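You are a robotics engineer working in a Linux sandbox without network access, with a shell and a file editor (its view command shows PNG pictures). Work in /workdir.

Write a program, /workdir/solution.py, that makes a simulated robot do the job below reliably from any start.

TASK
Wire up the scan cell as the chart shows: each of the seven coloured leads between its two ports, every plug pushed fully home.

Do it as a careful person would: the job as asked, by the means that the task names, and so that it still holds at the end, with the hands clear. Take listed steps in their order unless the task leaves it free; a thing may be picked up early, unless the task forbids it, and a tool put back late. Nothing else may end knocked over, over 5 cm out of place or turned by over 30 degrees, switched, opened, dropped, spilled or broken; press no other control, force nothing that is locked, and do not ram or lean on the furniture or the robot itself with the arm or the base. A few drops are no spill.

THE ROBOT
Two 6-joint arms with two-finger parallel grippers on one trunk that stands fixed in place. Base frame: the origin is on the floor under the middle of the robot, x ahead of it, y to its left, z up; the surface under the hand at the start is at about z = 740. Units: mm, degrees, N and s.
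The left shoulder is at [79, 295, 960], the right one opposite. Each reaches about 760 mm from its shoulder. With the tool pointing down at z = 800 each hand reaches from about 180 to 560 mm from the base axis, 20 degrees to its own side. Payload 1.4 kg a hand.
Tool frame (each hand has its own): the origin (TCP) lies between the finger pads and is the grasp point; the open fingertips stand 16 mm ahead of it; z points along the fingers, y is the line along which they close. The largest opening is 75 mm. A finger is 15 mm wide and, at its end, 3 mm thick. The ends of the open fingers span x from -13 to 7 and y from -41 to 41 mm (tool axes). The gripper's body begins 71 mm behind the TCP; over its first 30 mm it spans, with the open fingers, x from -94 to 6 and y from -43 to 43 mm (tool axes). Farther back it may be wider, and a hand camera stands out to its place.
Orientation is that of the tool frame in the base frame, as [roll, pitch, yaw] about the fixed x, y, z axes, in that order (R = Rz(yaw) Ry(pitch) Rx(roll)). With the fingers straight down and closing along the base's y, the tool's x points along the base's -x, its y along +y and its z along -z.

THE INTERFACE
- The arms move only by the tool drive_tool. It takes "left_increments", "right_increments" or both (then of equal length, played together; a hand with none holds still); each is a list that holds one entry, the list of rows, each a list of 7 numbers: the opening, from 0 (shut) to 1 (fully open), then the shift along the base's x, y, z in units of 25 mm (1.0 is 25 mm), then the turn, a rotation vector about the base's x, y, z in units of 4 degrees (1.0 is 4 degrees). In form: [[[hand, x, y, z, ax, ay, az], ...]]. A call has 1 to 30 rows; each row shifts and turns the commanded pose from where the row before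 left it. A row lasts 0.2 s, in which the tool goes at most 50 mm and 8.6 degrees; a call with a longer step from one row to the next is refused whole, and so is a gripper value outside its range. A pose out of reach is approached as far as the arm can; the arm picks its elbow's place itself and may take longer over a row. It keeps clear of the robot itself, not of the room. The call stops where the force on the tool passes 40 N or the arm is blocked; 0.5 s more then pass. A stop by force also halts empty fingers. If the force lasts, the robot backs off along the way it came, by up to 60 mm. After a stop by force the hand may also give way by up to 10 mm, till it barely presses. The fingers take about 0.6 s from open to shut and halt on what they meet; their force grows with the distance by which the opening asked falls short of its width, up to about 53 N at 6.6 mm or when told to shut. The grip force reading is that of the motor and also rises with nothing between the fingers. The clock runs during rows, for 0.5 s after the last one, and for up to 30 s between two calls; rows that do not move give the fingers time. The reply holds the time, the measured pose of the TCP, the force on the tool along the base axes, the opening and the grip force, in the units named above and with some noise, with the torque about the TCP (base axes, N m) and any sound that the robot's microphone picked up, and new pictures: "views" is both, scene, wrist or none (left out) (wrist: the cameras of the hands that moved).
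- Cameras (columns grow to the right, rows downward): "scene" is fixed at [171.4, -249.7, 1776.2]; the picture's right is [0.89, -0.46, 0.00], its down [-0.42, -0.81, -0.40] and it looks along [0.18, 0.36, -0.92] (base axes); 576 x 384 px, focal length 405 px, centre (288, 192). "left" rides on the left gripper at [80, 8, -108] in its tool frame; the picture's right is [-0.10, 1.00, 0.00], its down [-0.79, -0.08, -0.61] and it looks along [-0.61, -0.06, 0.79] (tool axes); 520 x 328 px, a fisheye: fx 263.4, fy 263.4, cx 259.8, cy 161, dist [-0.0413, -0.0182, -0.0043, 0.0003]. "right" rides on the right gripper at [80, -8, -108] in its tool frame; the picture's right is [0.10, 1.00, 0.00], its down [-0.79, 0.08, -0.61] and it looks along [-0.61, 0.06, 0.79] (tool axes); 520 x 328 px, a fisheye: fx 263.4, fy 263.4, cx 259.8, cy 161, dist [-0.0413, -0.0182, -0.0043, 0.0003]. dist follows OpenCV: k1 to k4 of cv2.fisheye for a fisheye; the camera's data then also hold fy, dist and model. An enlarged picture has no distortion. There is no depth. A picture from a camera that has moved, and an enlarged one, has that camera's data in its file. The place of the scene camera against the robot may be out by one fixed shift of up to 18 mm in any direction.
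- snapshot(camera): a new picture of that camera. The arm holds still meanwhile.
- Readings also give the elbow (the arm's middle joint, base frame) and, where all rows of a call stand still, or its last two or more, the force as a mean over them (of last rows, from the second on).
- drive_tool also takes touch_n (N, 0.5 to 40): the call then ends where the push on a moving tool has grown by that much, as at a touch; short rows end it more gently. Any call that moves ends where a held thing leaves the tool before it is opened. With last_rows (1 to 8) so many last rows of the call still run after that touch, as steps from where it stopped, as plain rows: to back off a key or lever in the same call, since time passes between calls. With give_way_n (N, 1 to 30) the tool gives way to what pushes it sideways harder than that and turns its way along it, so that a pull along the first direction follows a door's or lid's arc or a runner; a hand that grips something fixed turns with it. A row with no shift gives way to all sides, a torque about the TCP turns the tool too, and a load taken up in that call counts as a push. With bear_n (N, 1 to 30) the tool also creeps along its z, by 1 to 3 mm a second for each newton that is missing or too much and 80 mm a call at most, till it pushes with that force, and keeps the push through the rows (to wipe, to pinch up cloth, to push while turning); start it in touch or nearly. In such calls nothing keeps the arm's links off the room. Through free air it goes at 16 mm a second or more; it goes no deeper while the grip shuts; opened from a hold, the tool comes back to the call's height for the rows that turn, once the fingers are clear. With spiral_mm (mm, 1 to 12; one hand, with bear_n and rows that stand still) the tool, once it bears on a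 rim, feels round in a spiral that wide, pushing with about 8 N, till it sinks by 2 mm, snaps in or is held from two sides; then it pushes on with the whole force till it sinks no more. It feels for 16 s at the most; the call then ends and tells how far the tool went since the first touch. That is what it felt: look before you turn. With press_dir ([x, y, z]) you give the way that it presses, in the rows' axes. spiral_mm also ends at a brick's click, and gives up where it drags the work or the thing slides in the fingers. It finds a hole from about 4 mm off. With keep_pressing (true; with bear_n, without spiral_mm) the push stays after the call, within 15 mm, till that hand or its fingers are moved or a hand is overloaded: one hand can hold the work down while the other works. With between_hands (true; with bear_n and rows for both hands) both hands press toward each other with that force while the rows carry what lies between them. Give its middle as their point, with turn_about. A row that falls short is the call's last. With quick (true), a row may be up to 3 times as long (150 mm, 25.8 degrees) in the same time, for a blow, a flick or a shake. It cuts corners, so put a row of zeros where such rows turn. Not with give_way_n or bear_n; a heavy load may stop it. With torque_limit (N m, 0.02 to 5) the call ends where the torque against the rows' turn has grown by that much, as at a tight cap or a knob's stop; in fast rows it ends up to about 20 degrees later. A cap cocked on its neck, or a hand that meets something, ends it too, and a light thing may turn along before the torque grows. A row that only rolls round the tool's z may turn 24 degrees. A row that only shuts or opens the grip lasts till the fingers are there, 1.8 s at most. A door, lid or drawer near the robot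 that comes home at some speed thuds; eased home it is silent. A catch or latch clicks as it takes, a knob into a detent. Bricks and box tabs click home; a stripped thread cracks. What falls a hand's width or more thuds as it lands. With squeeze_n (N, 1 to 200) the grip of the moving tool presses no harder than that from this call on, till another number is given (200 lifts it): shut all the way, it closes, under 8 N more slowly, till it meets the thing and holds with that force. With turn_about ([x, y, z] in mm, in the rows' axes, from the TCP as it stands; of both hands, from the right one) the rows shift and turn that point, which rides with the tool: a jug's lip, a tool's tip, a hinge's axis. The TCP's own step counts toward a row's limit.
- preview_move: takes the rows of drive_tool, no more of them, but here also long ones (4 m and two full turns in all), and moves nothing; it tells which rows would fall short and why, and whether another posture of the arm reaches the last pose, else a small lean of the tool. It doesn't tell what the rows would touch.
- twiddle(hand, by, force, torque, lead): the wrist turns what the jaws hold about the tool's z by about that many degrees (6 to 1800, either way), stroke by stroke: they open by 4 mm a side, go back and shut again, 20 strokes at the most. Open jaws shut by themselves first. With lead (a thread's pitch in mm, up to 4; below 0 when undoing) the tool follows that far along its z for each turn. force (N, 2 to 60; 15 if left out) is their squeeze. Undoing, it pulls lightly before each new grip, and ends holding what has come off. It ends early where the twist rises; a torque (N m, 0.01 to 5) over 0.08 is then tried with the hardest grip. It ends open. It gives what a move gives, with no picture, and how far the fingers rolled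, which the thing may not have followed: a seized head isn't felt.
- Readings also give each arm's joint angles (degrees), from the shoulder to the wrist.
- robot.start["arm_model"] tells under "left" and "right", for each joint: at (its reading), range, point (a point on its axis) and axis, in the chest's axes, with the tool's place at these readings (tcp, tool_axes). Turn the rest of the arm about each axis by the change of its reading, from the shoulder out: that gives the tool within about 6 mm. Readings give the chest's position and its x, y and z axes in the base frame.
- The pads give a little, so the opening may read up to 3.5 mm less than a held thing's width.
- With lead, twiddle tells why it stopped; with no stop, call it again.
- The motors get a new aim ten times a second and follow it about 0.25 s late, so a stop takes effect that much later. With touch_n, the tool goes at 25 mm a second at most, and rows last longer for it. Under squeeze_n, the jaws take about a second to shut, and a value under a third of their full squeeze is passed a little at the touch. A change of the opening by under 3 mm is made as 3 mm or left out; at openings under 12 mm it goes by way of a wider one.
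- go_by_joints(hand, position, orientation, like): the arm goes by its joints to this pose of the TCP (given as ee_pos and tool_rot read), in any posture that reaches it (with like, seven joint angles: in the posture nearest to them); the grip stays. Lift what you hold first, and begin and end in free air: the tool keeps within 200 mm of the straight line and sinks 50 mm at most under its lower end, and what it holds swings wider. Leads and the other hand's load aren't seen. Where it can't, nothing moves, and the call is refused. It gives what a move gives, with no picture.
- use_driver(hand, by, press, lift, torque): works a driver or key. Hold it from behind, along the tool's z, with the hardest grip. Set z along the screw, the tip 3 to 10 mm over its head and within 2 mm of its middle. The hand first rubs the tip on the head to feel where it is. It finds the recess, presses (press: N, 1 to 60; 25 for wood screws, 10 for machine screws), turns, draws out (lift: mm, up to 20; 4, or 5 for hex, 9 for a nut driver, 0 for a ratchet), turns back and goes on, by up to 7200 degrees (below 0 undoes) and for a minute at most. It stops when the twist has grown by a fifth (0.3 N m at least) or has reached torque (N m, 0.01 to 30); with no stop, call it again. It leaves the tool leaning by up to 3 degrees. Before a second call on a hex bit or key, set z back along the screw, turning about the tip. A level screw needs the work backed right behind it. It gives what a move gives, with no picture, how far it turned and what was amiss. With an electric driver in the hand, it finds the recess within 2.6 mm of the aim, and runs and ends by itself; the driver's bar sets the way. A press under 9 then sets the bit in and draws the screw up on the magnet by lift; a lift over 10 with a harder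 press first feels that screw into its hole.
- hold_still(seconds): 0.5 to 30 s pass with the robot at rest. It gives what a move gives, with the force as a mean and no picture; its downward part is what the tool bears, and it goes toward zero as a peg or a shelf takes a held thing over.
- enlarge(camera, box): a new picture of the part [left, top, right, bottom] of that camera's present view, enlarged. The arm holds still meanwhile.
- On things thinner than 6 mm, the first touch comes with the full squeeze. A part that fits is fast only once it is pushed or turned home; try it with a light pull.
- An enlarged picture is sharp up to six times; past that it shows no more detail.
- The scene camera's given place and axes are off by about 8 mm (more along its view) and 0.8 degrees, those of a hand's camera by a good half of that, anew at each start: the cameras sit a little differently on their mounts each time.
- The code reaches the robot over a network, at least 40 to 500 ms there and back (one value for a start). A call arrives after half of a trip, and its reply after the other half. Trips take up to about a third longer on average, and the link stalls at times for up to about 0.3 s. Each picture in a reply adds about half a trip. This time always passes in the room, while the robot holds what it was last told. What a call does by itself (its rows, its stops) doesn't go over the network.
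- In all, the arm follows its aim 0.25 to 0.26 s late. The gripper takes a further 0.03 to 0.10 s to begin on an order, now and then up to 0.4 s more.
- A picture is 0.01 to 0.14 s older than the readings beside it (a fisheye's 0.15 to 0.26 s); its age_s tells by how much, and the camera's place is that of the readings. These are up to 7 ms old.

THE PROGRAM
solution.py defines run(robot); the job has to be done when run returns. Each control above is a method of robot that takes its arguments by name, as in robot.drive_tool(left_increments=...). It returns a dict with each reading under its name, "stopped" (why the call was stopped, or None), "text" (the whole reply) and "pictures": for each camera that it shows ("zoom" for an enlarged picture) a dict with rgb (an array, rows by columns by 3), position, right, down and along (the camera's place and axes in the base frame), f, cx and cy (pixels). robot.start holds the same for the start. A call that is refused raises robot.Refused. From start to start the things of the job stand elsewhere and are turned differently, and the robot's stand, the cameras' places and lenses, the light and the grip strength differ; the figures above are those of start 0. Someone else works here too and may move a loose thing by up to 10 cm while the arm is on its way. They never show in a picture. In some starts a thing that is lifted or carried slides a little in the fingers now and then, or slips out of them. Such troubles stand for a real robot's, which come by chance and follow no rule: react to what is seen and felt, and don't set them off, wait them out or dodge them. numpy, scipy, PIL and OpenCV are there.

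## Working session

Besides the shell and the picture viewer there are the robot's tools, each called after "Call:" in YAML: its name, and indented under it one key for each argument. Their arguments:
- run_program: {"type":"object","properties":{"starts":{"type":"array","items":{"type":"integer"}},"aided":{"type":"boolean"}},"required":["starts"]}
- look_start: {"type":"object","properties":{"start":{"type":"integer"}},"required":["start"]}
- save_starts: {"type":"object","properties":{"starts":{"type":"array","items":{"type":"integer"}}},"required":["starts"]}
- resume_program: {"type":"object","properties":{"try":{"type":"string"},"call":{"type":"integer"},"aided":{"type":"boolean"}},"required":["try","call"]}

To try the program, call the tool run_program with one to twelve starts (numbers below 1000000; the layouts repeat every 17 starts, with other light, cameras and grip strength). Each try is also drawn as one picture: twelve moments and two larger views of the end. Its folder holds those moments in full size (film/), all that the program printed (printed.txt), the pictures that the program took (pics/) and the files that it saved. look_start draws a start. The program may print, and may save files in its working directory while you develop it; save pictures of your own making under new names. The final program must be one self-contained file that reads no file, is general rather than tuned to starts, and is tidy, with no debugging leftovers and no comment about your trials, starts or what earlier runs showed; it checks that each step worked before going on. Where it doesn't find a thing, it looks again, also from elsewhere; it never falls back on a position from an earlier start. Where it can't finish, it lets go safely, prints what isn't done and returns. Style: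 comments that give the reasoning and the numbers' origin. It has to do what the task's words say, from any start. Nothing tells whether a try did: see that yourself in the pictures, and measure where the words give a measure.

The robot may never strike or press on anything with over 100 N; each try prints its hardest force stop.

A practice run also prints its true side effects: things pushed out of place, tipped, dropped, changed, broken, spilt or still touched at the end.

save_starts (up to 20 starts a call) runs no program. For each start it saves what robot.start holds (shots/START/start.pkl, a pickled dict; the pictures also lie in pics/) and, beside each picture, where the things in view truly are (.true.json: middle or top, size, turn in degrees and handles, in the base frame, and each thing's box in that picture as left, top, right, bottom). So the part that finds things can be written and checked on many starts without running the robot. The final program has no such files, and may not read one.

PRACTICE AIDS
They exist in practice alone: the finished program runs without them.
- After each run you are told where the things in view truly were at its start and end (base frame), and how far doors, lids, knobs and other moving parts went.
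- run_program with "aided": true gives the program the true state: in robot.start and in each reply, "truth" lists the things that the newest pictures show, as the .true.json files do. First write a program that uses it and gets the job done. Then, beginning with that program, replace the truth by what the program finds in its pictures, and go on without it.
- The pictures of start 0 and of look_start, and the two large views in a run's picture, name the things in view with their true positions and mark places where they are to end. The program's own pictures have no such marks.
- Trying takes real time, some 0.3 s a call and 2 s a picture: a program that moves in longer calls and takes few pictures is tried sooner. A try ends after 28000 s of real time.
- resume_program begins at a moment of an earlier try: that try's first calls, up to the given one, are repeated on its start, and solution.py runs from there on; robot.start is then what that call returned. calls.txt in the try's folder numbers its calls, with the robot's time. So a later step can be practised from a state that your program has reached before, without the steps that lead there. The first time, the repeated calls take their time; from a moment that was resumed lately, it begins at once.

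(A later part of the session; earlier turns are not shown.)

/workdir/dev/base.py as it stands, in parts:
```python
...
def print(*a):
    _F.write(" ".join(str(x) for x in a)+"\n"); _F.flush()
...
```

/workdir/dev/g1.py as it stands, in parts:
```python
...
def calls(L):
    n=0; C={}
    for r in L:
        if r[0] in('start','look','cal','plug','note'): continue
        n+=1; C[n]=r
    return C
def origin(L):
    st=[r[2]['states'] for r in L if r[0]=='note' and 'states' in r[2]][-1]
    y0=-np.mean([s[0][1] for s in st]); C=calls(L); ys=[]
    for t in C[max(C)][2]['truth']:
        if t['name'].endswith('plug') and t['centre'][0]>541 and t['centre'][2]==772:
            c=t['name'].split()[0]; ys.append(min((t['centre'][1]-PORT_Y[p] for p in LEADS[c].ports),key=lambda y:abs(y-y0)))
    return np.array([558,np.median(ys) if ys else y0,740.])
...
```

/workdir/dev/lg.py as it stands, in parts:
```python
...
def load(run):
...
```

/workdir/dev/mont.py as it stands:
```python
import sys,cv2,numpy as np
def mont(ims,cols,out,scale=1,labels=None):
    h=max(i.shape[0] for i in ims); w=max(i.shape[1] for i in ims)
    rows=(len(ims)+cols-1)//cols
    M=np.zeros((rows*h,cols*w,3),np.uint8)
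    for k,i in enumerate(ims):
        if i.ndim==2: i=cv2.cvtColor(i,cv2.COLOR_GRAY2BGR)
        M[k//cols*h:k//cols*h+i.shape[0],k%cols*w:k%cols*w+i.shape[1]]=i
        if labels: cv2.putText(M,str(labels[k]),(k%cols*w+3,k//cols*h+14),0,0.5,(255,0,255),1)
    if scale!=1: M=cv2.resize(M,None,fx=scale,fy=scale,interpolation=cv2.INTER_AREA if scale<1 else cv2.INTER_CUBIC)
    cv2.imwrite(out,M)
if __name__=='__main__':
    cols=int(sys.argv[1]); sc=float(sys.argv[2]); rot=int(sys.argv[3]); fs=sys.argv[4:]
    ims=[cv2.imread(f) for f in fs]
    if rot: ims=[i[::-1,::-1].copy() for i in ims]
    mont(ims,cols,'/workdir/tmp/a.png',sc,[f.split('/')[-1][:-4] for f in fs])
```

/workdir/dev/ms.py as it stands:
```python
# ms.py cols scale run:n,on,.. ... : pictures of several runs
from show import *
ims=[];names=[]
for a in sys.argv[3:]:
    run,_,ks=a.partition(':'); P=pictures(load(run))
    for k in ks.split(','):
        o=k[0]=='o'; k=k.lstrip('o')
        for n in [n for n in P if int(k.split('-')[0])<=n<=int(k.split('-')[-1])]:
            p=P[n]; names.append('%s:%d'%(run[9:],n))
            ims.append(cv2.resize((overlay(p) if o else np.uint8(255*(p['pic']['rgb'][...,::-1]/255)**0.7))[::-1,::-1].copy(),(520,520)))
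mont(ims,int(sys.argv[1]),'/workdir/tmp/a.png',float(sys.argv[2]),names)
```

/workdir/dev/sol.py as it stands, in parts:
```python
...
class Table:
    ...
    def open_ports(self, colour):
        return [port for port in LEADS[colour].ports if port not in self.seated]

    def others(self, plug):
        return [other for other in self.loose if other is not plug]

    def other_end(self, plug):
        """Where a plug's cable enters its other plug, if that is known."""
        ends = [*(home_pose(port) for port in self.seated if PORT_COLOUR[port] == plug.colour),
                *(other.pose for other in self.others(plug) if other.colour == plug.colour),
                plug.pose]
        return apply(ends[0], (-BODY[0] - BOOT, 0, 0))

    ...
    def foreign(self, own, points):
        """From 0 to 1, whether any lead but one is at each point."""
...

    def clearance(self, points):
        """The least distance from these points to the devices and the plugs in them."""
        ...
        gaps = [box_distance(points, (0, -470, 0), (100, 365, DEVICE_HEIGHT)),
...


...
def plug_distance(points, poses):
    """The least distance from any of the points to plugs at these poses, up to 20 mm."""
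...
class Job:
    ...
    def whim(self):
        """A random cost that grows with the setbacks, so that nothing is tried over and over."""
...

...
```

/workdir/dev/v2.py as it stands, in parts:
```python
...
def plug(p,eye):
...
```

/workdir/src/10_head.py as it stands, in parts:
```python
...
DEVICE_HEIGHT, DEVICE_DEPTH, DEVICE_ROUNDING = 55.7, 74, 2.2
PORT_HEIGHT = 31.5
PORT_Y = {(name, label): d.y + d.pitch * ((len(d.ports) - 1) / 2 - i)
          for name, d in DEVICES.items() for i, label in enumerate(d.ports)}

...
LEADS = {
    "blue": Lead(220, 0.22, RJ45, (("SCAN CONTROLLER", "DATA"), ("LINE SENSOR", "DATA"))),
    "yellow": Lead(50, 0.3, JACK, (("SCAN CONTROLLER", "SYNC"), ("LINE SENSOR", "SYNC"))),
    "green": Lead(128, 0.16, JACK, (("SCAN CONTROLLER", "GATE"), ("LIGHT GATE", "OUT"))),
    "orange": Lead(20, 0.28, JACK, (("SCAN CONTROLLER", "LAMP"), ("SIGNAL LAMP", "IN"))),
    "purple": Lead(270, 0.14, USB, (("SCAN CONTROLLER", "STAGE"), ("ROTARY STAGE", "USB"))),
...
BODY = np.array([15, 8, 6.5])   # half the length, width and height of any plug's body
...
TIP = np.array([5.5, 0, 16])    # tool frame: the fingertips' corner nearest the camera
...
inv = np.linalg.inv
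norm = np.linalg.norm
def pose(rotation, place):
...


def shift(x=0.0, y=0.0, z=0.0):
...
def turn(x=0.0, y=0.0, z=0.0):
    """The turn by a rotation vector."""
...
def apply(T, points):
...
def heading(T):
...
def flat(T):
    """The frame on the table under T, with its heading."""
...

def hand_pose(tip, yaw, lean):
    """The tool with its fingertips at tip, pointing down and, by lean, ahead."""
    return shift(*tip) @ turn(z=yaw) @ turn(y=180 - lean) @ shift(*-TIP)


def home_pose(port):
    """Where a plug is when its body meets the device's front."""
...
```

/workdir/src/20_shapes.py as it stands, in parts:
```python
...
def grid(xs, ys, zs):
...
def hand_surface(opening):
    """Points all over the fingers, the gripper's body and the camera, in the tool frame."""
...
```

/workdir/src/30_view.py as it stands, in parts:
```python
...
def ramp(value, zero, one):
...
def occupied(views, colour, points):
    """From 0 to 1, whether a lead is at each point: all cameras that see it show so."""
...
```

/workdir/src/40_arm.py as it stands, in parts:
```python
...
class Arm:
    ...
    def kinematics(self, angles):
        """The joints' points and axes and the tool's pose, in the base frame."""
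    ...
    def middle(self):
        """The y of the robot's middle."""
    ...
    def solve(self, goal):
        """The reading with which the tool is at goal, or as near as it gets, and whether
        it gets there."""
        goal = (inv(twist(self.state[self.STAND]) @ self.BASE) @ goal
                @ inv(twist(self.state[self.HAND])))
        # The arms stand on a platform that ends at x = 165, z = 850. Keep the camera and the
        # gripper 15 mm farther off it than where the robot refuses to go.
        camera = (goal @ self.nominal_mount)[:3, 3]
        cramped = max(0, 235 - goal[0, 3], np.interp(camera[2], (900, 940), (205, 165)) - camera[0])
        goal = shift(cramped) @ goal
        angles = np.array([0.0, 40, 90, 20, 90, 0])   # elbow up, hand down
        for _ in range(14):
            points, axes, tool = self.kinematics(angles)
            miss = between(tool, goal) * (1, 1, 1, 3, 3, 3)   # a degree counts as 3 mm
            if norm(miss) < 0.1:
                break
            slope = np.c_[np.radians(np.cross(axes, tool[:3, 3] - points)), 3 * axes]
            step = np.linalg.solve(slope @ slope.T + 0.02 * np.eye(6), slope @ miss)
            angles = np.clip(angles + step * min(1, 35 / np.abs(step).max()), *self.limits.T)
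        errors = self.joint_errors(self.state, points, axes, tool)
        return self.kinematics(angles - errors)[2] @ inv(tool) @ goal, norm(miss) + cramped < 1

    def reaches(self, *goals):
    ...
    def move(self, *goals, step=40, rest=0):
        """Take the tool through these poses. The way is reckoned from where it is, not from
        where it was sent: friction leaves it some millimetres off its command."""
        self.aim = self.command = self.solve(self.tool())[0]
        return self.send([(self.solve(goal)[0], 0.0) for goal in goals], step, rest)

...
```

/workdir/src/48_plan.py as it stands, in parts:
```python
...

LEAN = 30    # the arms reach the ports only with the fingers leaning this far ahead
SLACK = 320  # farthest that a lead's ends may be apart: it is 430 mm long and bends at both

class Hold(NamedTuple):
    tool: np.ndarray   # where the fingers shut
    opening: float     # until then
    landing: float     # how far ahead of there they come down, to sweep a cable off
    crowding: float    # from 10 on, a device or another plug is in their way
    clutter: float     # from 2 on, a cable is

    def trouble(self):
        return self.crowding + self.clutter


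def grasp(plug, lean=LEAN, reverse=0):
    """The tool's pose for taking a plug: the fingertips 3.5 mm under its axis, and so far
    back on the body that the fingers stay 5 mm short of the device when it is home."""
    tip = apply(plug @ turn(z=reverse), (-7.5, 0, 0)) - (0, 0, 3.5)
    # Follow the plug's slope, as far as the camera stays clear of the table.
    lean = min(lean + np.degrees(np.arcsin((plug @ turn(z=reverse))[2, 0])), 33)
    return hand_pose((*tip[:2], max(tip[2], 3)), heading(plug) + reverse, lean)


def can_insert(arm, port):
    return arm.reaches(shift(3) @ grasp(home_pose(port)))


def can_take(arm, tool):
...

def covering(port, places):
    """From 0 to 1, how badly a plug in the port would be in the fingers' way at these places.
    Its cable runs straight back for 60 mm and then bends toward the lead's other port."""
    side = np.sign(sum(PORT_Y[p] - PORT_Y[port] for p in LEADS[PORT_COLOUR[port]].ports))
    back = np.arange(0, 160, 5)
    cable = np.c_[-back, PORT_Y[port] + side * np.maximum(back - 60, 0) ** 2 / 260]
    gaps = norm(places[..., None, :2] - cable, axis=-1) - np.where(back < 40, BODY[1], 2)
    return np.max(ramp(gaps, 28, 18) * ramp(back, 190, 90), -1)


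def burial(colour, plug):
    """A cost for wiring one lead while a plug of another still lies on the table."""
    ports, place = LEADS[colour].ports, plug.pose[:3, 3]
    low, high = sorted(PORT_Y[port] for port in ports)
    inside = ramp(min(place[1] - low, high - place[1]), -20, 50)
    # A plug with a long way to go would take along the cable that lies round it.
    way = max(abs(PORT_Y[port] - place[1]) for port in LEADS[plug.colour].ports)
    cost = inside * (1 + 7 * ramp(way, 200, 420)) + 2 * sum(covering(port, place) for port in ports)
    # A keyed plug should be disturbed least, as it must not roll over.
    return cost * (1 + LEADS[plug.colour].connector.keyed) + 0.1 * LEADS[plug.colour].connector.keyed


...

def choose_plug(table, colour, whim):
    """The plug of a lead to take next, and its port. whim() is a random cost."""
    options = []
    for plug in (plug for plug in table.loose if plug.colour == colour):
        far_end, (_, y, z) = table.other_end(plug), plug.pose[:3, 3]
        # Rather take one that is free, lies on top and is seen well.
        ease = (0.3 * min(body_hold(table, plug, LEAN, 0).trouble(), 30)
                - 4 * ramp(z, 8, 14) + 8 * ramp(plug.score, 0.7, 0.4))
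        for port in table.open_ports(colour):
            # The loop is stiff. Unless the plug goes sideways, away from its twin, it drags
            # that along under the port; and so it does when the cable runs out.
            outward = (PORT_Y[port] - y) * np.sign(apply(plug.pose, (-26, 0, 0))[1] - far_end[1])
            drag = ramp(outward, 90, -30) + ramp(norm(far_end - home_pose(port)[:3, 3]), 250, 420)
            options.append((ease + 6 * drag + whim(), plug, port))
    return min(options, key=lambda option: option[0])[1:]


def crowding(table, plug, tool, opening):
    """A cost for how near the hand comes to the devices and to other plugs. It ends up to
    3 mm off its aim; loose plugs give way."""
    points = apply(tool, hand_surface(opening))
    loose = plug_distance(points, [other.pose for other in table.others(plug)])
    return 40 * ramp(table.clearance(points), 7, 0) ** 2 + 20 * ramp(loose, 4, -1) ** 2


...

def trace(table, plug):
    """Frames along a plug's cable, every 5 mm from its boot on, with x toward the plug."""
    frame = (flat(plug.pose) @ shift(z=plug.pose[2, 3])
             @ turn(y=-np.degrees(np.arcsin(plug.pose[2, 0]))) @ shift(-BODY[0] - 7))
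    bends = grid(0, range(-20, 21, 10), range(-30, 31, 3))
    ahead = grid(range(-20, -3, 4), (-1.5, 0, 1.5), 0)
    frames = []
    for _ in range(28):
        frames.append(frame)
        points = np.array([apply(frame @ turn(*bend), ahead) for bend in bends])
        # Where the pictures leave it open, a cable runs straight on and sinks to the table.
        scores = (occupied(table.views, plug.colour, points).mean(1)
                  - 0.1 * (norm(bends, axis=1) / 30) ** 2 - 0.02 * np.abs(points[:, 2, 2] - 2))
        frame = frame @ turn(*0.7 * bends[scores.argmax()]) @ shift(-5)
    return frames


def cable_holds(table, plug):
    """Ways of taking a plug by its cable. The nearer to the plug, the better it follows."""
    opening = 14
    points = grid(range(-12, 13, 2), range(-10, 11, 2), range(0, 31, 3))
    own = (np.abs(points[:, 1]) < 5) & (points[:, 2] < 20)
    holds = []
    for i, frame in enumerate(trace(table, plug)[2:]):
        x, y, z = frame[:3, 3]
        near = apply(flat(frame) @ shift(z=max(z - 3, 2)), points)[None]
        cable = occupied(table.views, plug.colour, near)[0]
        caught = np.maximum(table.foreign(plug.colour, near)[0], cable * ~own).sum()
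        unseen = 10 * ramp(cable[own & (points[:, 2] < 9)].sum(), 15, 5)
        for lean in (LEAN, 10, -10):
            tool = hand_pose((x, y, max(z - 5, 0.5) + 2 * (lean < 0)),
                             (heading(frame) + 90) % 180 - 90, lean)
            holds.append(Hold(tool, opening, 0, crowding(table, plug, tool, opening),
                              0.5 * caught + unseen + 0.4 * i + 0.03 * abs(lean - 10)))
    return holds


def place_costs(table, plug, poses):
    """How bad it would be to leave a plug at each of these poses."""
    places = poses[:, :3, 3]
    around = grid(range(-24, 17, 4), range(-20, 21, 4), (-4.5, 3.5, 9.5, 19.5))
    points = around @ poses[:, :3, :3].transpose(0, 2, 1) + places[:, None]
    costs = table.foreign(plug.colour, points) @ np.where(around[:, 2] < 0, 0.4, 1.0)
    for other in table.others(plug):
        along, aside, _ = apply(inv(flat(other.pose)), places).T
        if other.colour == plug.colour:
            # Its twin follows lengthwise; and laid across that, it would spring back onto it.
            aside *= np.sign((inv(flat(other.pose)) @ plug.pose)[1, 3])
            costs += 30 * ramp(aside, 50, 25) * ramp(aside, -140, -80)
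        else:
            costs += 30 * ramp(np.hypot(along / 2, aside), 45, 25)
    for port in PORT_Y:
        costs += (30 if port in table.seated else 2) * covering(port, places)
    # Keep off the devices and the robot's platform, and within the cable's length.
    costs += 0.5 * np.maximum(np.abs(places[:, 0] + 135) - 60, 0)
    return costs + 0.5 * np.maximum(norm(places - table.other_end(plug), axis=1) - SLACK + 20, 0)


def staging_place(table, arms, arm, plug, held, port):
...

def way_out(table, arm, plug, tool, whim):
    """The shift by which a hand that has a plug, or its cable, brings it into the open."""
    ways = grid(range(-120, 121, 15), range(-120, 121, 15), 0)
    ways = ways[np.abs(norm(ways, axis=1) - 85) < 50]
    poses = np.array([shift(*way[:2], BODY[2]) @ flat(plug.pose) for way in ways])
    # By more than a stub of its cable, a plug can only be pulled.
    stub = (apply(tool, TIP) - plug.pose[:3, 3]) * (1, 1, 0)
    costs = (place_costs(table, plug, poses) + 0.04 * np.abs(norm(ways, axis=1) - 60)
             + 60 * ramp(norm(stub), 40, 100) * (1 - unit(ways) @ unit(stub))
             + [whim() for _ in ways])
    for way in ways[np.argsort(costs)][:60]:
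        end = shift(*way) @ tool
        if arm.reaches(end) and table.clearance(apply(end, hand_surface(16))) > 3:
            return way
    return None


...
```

View /workdir/tmp/a.png

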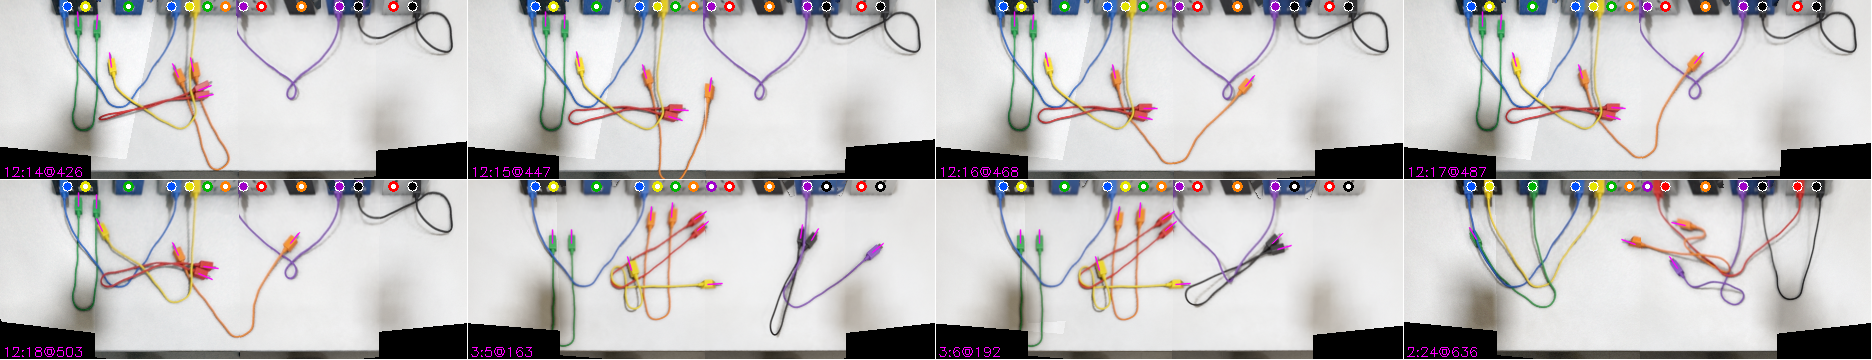

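```bash
cd /workdir; awk '$1>=389 && $1<=397' runs/015_start1/out.txt | grep -v -e '  row ' -e heldf| cut -c1-170; awk '$1>=643 && $1<=650' runs/015_start2/out.txt | grep -v -e '  row ' -e heldf | cut -c1-140; cd dev; python3 - <<'P'
from g1 import *
L=load('015_start1'); C=calls(L); O=origin(L)
for n in range(391,397):
    r=C[n]
    if r[0]=='drive_tool':
        rows=np.array(r[1]['left_increments'][0]); print(n,len(rows),r[2]['left_ee_pos'],r[2]['left_tool_rot'],r[2]['left_joint angles'],r[2]['left_contact_force'])
        if r[2]['stopped']: print(np.cumsum(rows[:,1:4],0).T*25)
P
python3 ms.py 6 0.45 015_start1:390-398 015_start2:638-650
```

```text
389    fix [ 6.3  1.3  3.3  1.3 -5.8 -0.2] [ 7.0  1.5 -0.5]
390    fix [ 4.7 -0.2  3.9  1.4 -6.8 -0.3] [ 7.9  0.8 -1.0]
391    gentle 15.40
394    captive 0 {'blue': 0.85, 'yellow': 0.0, 'orange': 0.0, 'purple': 0.0, 'red': 0.0, 'black': 0.0}
396    captive 20 {'blue': 0.0}
396    pick True 14.90
397    ! heard: thud | stopped in row 6 (left hand): the force on the tool passed its limit at 54 N (the readings are from after the stop); the commanded pose is now the 
397    ASIDE [-30.0 -30.0   0.0]
645    captive 0 {'blue': 0.02, 'yellow': 0.0, 'orange': 0.0, 'purple': 0.0, 'red': 0.0, 'black': 0.08}
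647    captive 20 {'black': 0.01}
647    pick True 14.70
648    ! heard: pop
649    held 0.60 [ 7.1  0.8  0.2 -0.7 15.4 -3.3]
649    ASIDE [-60.0   0.0   0.0]
391 2 [457.4, 341.4, 754.8] [176.6, 32.7, 160.2] [-8.2, 31.9, 0.0, 125.2, -8.1, 78.4, -23.8] [5.3, 1.6, -0.4]
392 2 [457.5, 341.5, 755.0] [176.6, 32.7, 160.2] [-8.3, 31.9, 0.0, 125.1, -7.9, 78.4, -23.8] [3.5, 1.5, 0.1]
393 9 [404.8, 348.3, 799.9] [179.8, 28.7, 162.3] [-11.2, 17.7, 0.0, 131.0, 5.6, 76.8, -25.7] [2.4, -0.2, -2.6]
395 5 [407.2, 347.3, 804.2] [-179.8, 9.9, 162.0] [-6.8, 28.3, 0.0, 110.2, 32.6, 85.7, -24.5] [-1.5, -0.9, -0.4]
```

View /workdir/tmp/a.png

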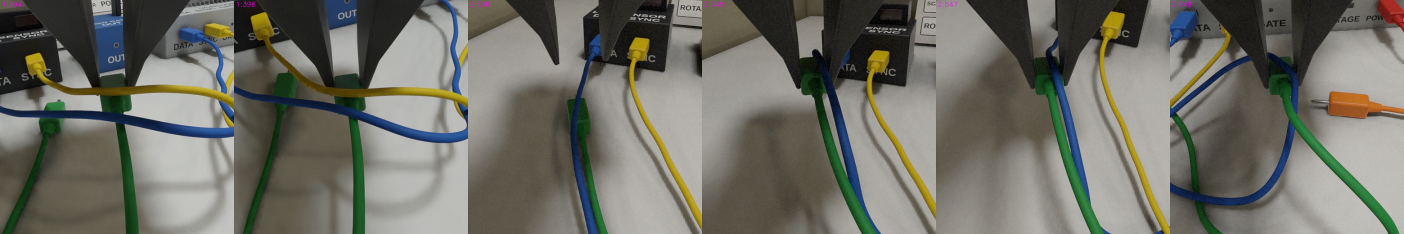

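```bash
cd /workdir; cp -r src old/src_v3
python3 - <<'P'
def sub(f,a,b):
    s=open(f).read(); assert s.count(a)==1,(f,a,s.count(a)); open(f,'w').write(s.replace(a,b))
def span(f,a,b,new):
    s=open(f).read(); i=s.index(a); j=s.index(b,i); open(f,'w').write(s[:i]+new+s[j:])
f='src/40_arm.py'
sub(f,"        return self.kinematics(angles - errors)[2] @ inv(tool) @ goal, norm(miss) + cramped < 1","        return self.kinematics(angles - errors)[2], norm(miss) + cramped < 1")
sub(f,"if norm(miss) < 0.1:","if norm(miss) < 0.02:")
sub(f,"for _ in range(14):","for _ in range(20):")
sub(f,'''            step = np.linalg.solve(slope @ slope.T + 0.02 * np.eye(6), slope @ miss)
''','''            for _ in range(2):   # the second time without the joints that would pass their ends
                step = np.linalg.solve(slope @ slope.T + 0.02 * np.eye(6), slope @ miss)
                slope[np.clip(angles + step, *self.limits.T) == angles] = 0
''')
sub(f,"        self.aim = self.command = self.solve(self.tool())[0]\n","""        reading, within_reach = self.solve(self.tool())
        self.aim = self.command = reading if within_reach else self.read
""")
sub('src/10_head.py','''def hand_pose(''','''def roll(T):
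    """How far T is turned about its x from lying flat, either way up."""
    return (np.degrees(np.arctan2(T[2, 1], T[2, 2])) + 90) % 180 - 90


def hand_pose(''')
f='src/48_plan.py'
sub(f,"LEAN = 30    # the arms reach the ports only with the fingers leaning this far ahead\n","""LEAN = 32    # the arms reach the ports only with the fingers leaning this far ahead
NOSE_UP = 1.5   # a plug jams in its port if it points down at all, and the push tips it down
""")
span(f,"    landing: float ","    crowding: float",'''    sidestep: float    # how far aside they first come down, to push off a cable that hangs above
    landing: float     # how far ahead they come down, to sweep a cable off
    entry: float       # their opening as they land; if narrower, they then push neighbours apart
''')
sub(f,"[2, 0])), 33)","[2, 0])), LEAN + 2)")
sub(f,"arm.reaches(shift(3) @ grasp(home_pose(port)))","arm.reaches(shift(2) @ grasp(home_pose(port), LEAN + NOSE_UP))")
span(f,"def burial(","def choose_plug(",'''def enclosing(colour, places):
    """From 0 to 1, whether a wired lead would lie over or round plugs at these places. It
    forms a V of two halves that are 240 mm long with their plugs."""
    low, high = sorted(PORT_Y[port] for port in LEADS[colour].ports)
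    half = (high - low) / 2
    tip = -np.sqrt(240 ** 2 - half ** 2)
    width = np.interp(places[..., 0], (tip - 30, tip, -80), (-35, 15, half))
    return ramp(np.abs(places[..., 1] - low - half) - width, 32, 8)


def burial(colour, plug):
    """A cost for wiring one lead while a plug of another still lies on the table."""
    place = plug.pose[:3, 3]
    # A plug with a long way to go would take along the cable that lies round it.
    way = max(abs(PORT_Y[port] - place[1]) for port in LEADS[plug.colour].ports)
    cost = (enclosing(colour, place) * (1 + 7 * ramp(way, 200, 420))
            + 2 * sum(covering(port, place) for port in LEADS[colour].ports))
    # A keyed plug should be disturbed least, as it must not roll over. Any other is
    # easily laid aside if it is near an end of the row.
    if LEADS[plug.colour].connector.keyed:
        return 2 * cost + 0.1
    return cost * np.interp(abs(place[1] + 50), (250, 300), (1, 0.3))


def choose_order(table, setbacks):
    """The order of the leads that buries the fewest plugs."""
    found = Counter(plug.colour for plug in table.loose)
    pairs = {(first, later): sum(burial(first, plug) for plug in table.loose if plug.colour == later)
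             for first, later in permutations(found, 2)}

    def cost(order):
        # Finish one lead at a time, so that they lie in layers and don't tangle. Put off
        # one that keeps failing, or whose second plug is hidden.
        wanted = len(table.open_ports(order[0]))
        return (sum(pairs[pair] for pair in combinations(order, 2)) + 30 * wanted
                + 8 * max(0, setbacks[order[0]] - 3) + 10 * (wanted - found[order[0]]))

    return min(permutations(found), key=cost)


''')
sub(f,"def choose_plug(table, colour, whim):","def choose_plug(table, arms, colour, whim):")
sub(f,'''            options.append((ease + 6 * drag + whim(), plug, port))
''','''            # Once one end is in, the other springs about if it has to be laid down on its way.
            relays = sum(not plugging_arms(arms, twin, last) for twin in table.others(plug)
                         for last in table.open_ports(colour) if twin.colour == colour and last != port)
            options.append((ease + 6 * drag + 12 * relays + whim(), plug, port))
''')
sub(f,'''def covering(port''','''def plugging_arms(arms, plug, port):
    """The arms that can take a plug from where it lies straight to its port."""
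    return [arm for arm in arms if can_insert(arm, port) and can_take(arm, grasp(plug.pose))]


def covering(port''')
span(f,"def crowding(","def trace(",'''def crowding(table, neighbours, tool, opening):
    """A cost for how near the hand comes to the devices and to loose plugs. It ends up to
    3 mm off its aim; loose plugs give way."""
    points = apply(tool, hand_surface(opening))
    loose = plug_distance(points, [other.pose for other in neighbours])
    return 40 * ramp(table.clearance(points), 7, 0) ** 2 + 20 * ramp(loose, 4, -1) ** 2


def body_hold(table, plug, lean, reverse):
    """The best way of getting the fingers round a plug's body."""
    tool, neighbours = grasp(plug.pose, lean, reverse), table.others(plug)
    frame = shift(*apply(tool, TIP) - (0, 0, 3)) @ turn(z=heading(plug.pose) + reverse)
    points = grid(range(-52, 49, 2), range(-44, 45, 2), (2, 5, 8, 11, *range(15, 34, 3)))
    x, y, z = points.T
    points = apply(frame, points)[None]
    cables = np.maximum(table.foreign(plug.colour, points),
                        occupied(table.views, plug.colour, points) * (np.abs(y) > BODY[1] + 3))[0]

    def caught(ahead, aside, opening, heights):
        return 0.5 * cables[(np.abs(x - ahead - 3) < 12) & (np.abs(y - aside) < opening / 2 + 4)
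                            & heights].sum()

    holds = []
    for opening, aside in ((32, 0), (26, 0), (22, 0), (28, 3), (28, -3)):
        # The fingertips have to pass over a cable that lies alongside.
        rise = 2.5 * (caught(-3, aside, opening, (abs(x) < 7) & (abs(y) > BODY[1]) & (z < 4)) > 1)
        goal = shift(*aside * frame[:2, 1], rise) @ tool
        near = (crowding(table, neighbours, goal, opening) + rise
                + 30 / (opening / 2 - abs(aside) - BODY[1]) ** 2 + 0.2 * (32 - opening))
        for landing in (0, 8, -8, 16, -16, 24, -24, 32):
            path = crowding(table, neighbours, shift(*landing * frame[:2, 0]) @ goal, opening)
            holds.append(Hold(goal, opening, 0, landing, opening,
                              near + abs(landing) * (0.1 + 0.05 * path),
                              caught(landing, aside, opening, z > 6)))
        for sidestep in (-24, -16, 16, 24):
            path = crowding(table, neighbours, shift(*sidestep * frame[:2, 1], 15) @ goal, opening)
            holds.append(Hold(goal, opening, sidestep, 0, opening, near + path + 0.15 * abs(sidestep),
                              caught(0, aside + sidestep, opening, z > 19)
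                              + caught(0, aside, opening, (z > 6) & (z < 19))))
    # Beside boot or nose there is room even where the body touches another one.
    nose = 20 if LEADS[plug.colour].connector.keyed else 14
    for landing, entry in zip((-24, 28), (nose, 14) if reverse else (14, nose)):
        path = crowding(table, neighbours, shift(*landing * frame[:2, 0]) @ tool, entry)
        wide = crowding(table, [], shift(*landing * frame[:2, 0]) @ tool, SPREAD)
        holds.append(Hold(tool, 26, 0, landing, entry,
                          8 + path + max(wide, crowding(table, [], tool, 26)),
                          caught(landing, 0, entry - 4, (z > 0) & (np.abs(x - 7.5) > BODY[0] + 2))))
    return min(holds, key=Hold.trouble)


''')
sub(f,"SLACK = 320 ","SPREAD = 46  # the opening that pushes a plug's neighbours out of the fingers' way\nSLACK = 320 ")
sub(f,"Hold(tool, opening, 0, crowding(table, plug, tool, opening),","Hold(tool, opening, 0, 0, opening,\n                              crowding(table, table.others(plug), tool, opening),")
sub(f,"    costs += 0.5 * np.maximum(np.abs(places[:, 0] + 135) - 60, 0)\n","""    costs += 0.5 * np.maximum(np.abs(places[:, 0] + 135) - 60, 0)
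    if len(table.open_ports(plug.colour)) == 1:   # far back, the loop would be under strain
        costs += 0.08 * np.maximum(-100 - places[:, 0], 0)
""")
sub(f,"def way_out(",'''def refuge(table, arm, plug, earlier):
    """Where an arm can lay a plug, so that the leads that come earlier won't bury it."""
    spots = grid(range(-170, -69, 20), range(-560, 480, 10), BODY[2])
    spots = spots[(np.abs(spots[:, 1] - plug.pose[1, 3]) < 190)
                  & (np.abs(spots[:, 1] - arm.middle()) < TABLE_SIDE - 60)]
    # It swings about the bend of its lead. It has to leave room for its twin to follow.
    bend = apply(flat(plug.pose), (-240, 0, 0))
    yaws = np.clip(np.degrees(np.arctan2(*(spots - bend).T[1::-1])), -25, 25)
    poses = np.array([shift(*spot) @ turn(z=yaw) for spot, yaw in zip(spots, yaws)])
    twin = np.sign(table.other_end(plug) - apply(plug.pose, (-26, 0, 0))) * (0, 50, 0)
    costs = (place_costs(table, plug, poses) + 0.03 * norm(spots - plug.pose[:3, 3], axis=1)
             + 0.1 * np.abs(norm(spots - bend, axis=1) - 240)
             + 30 * sum(enclosing(colour, spots + way) for colour in earlier for way in (0, twin)))
    return next((poses[i] for i in np.argsort(costs)
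                 if costs[i] < 14 and can_take(arm, shift(15) @ grasp(poses[i]))), None)


def way_out(''')
sub('src/10_head.py',"PORT_HEIGHT = 31.5\n","PORT_HEIGHT = 31.5\nTABLE_SIDE = 600   # from the robot's middle to either end of the table\n")
P
cd dev; python3 - <<'P'
import json,cv2,numpy as np,glob
from mont import mont
ims=[]
for s in (0,12,5):
    j=json.load(open(glob.glob('/workdir/shots/%d/pics/*scene.json'%s)[0])); im=cv2.imread(glob.glob('/workdir/shots/%d/pics/*scene.png'%s)[0])
    X,Y=np.meshgrid(np.arange(900,0,-4),np.arange(1000,-1000,-4),indexing='ij'); d=np.stack([X,Y,0*X+740],-1)-j['position']
    z=d@j['along']; o=cv2.remap(im,np.float32(d@j['right']/z*j['f']+j['cx']),np.float32(d@j['down']/z*j['f']+j['cy']),1)
    o[::4,[100,400]]=(0,0,255); ims.append(o)
mont(ims,3,'/workdir/tmp/a.png',1,[0,12,5])
P
```

```text
(no output)
```

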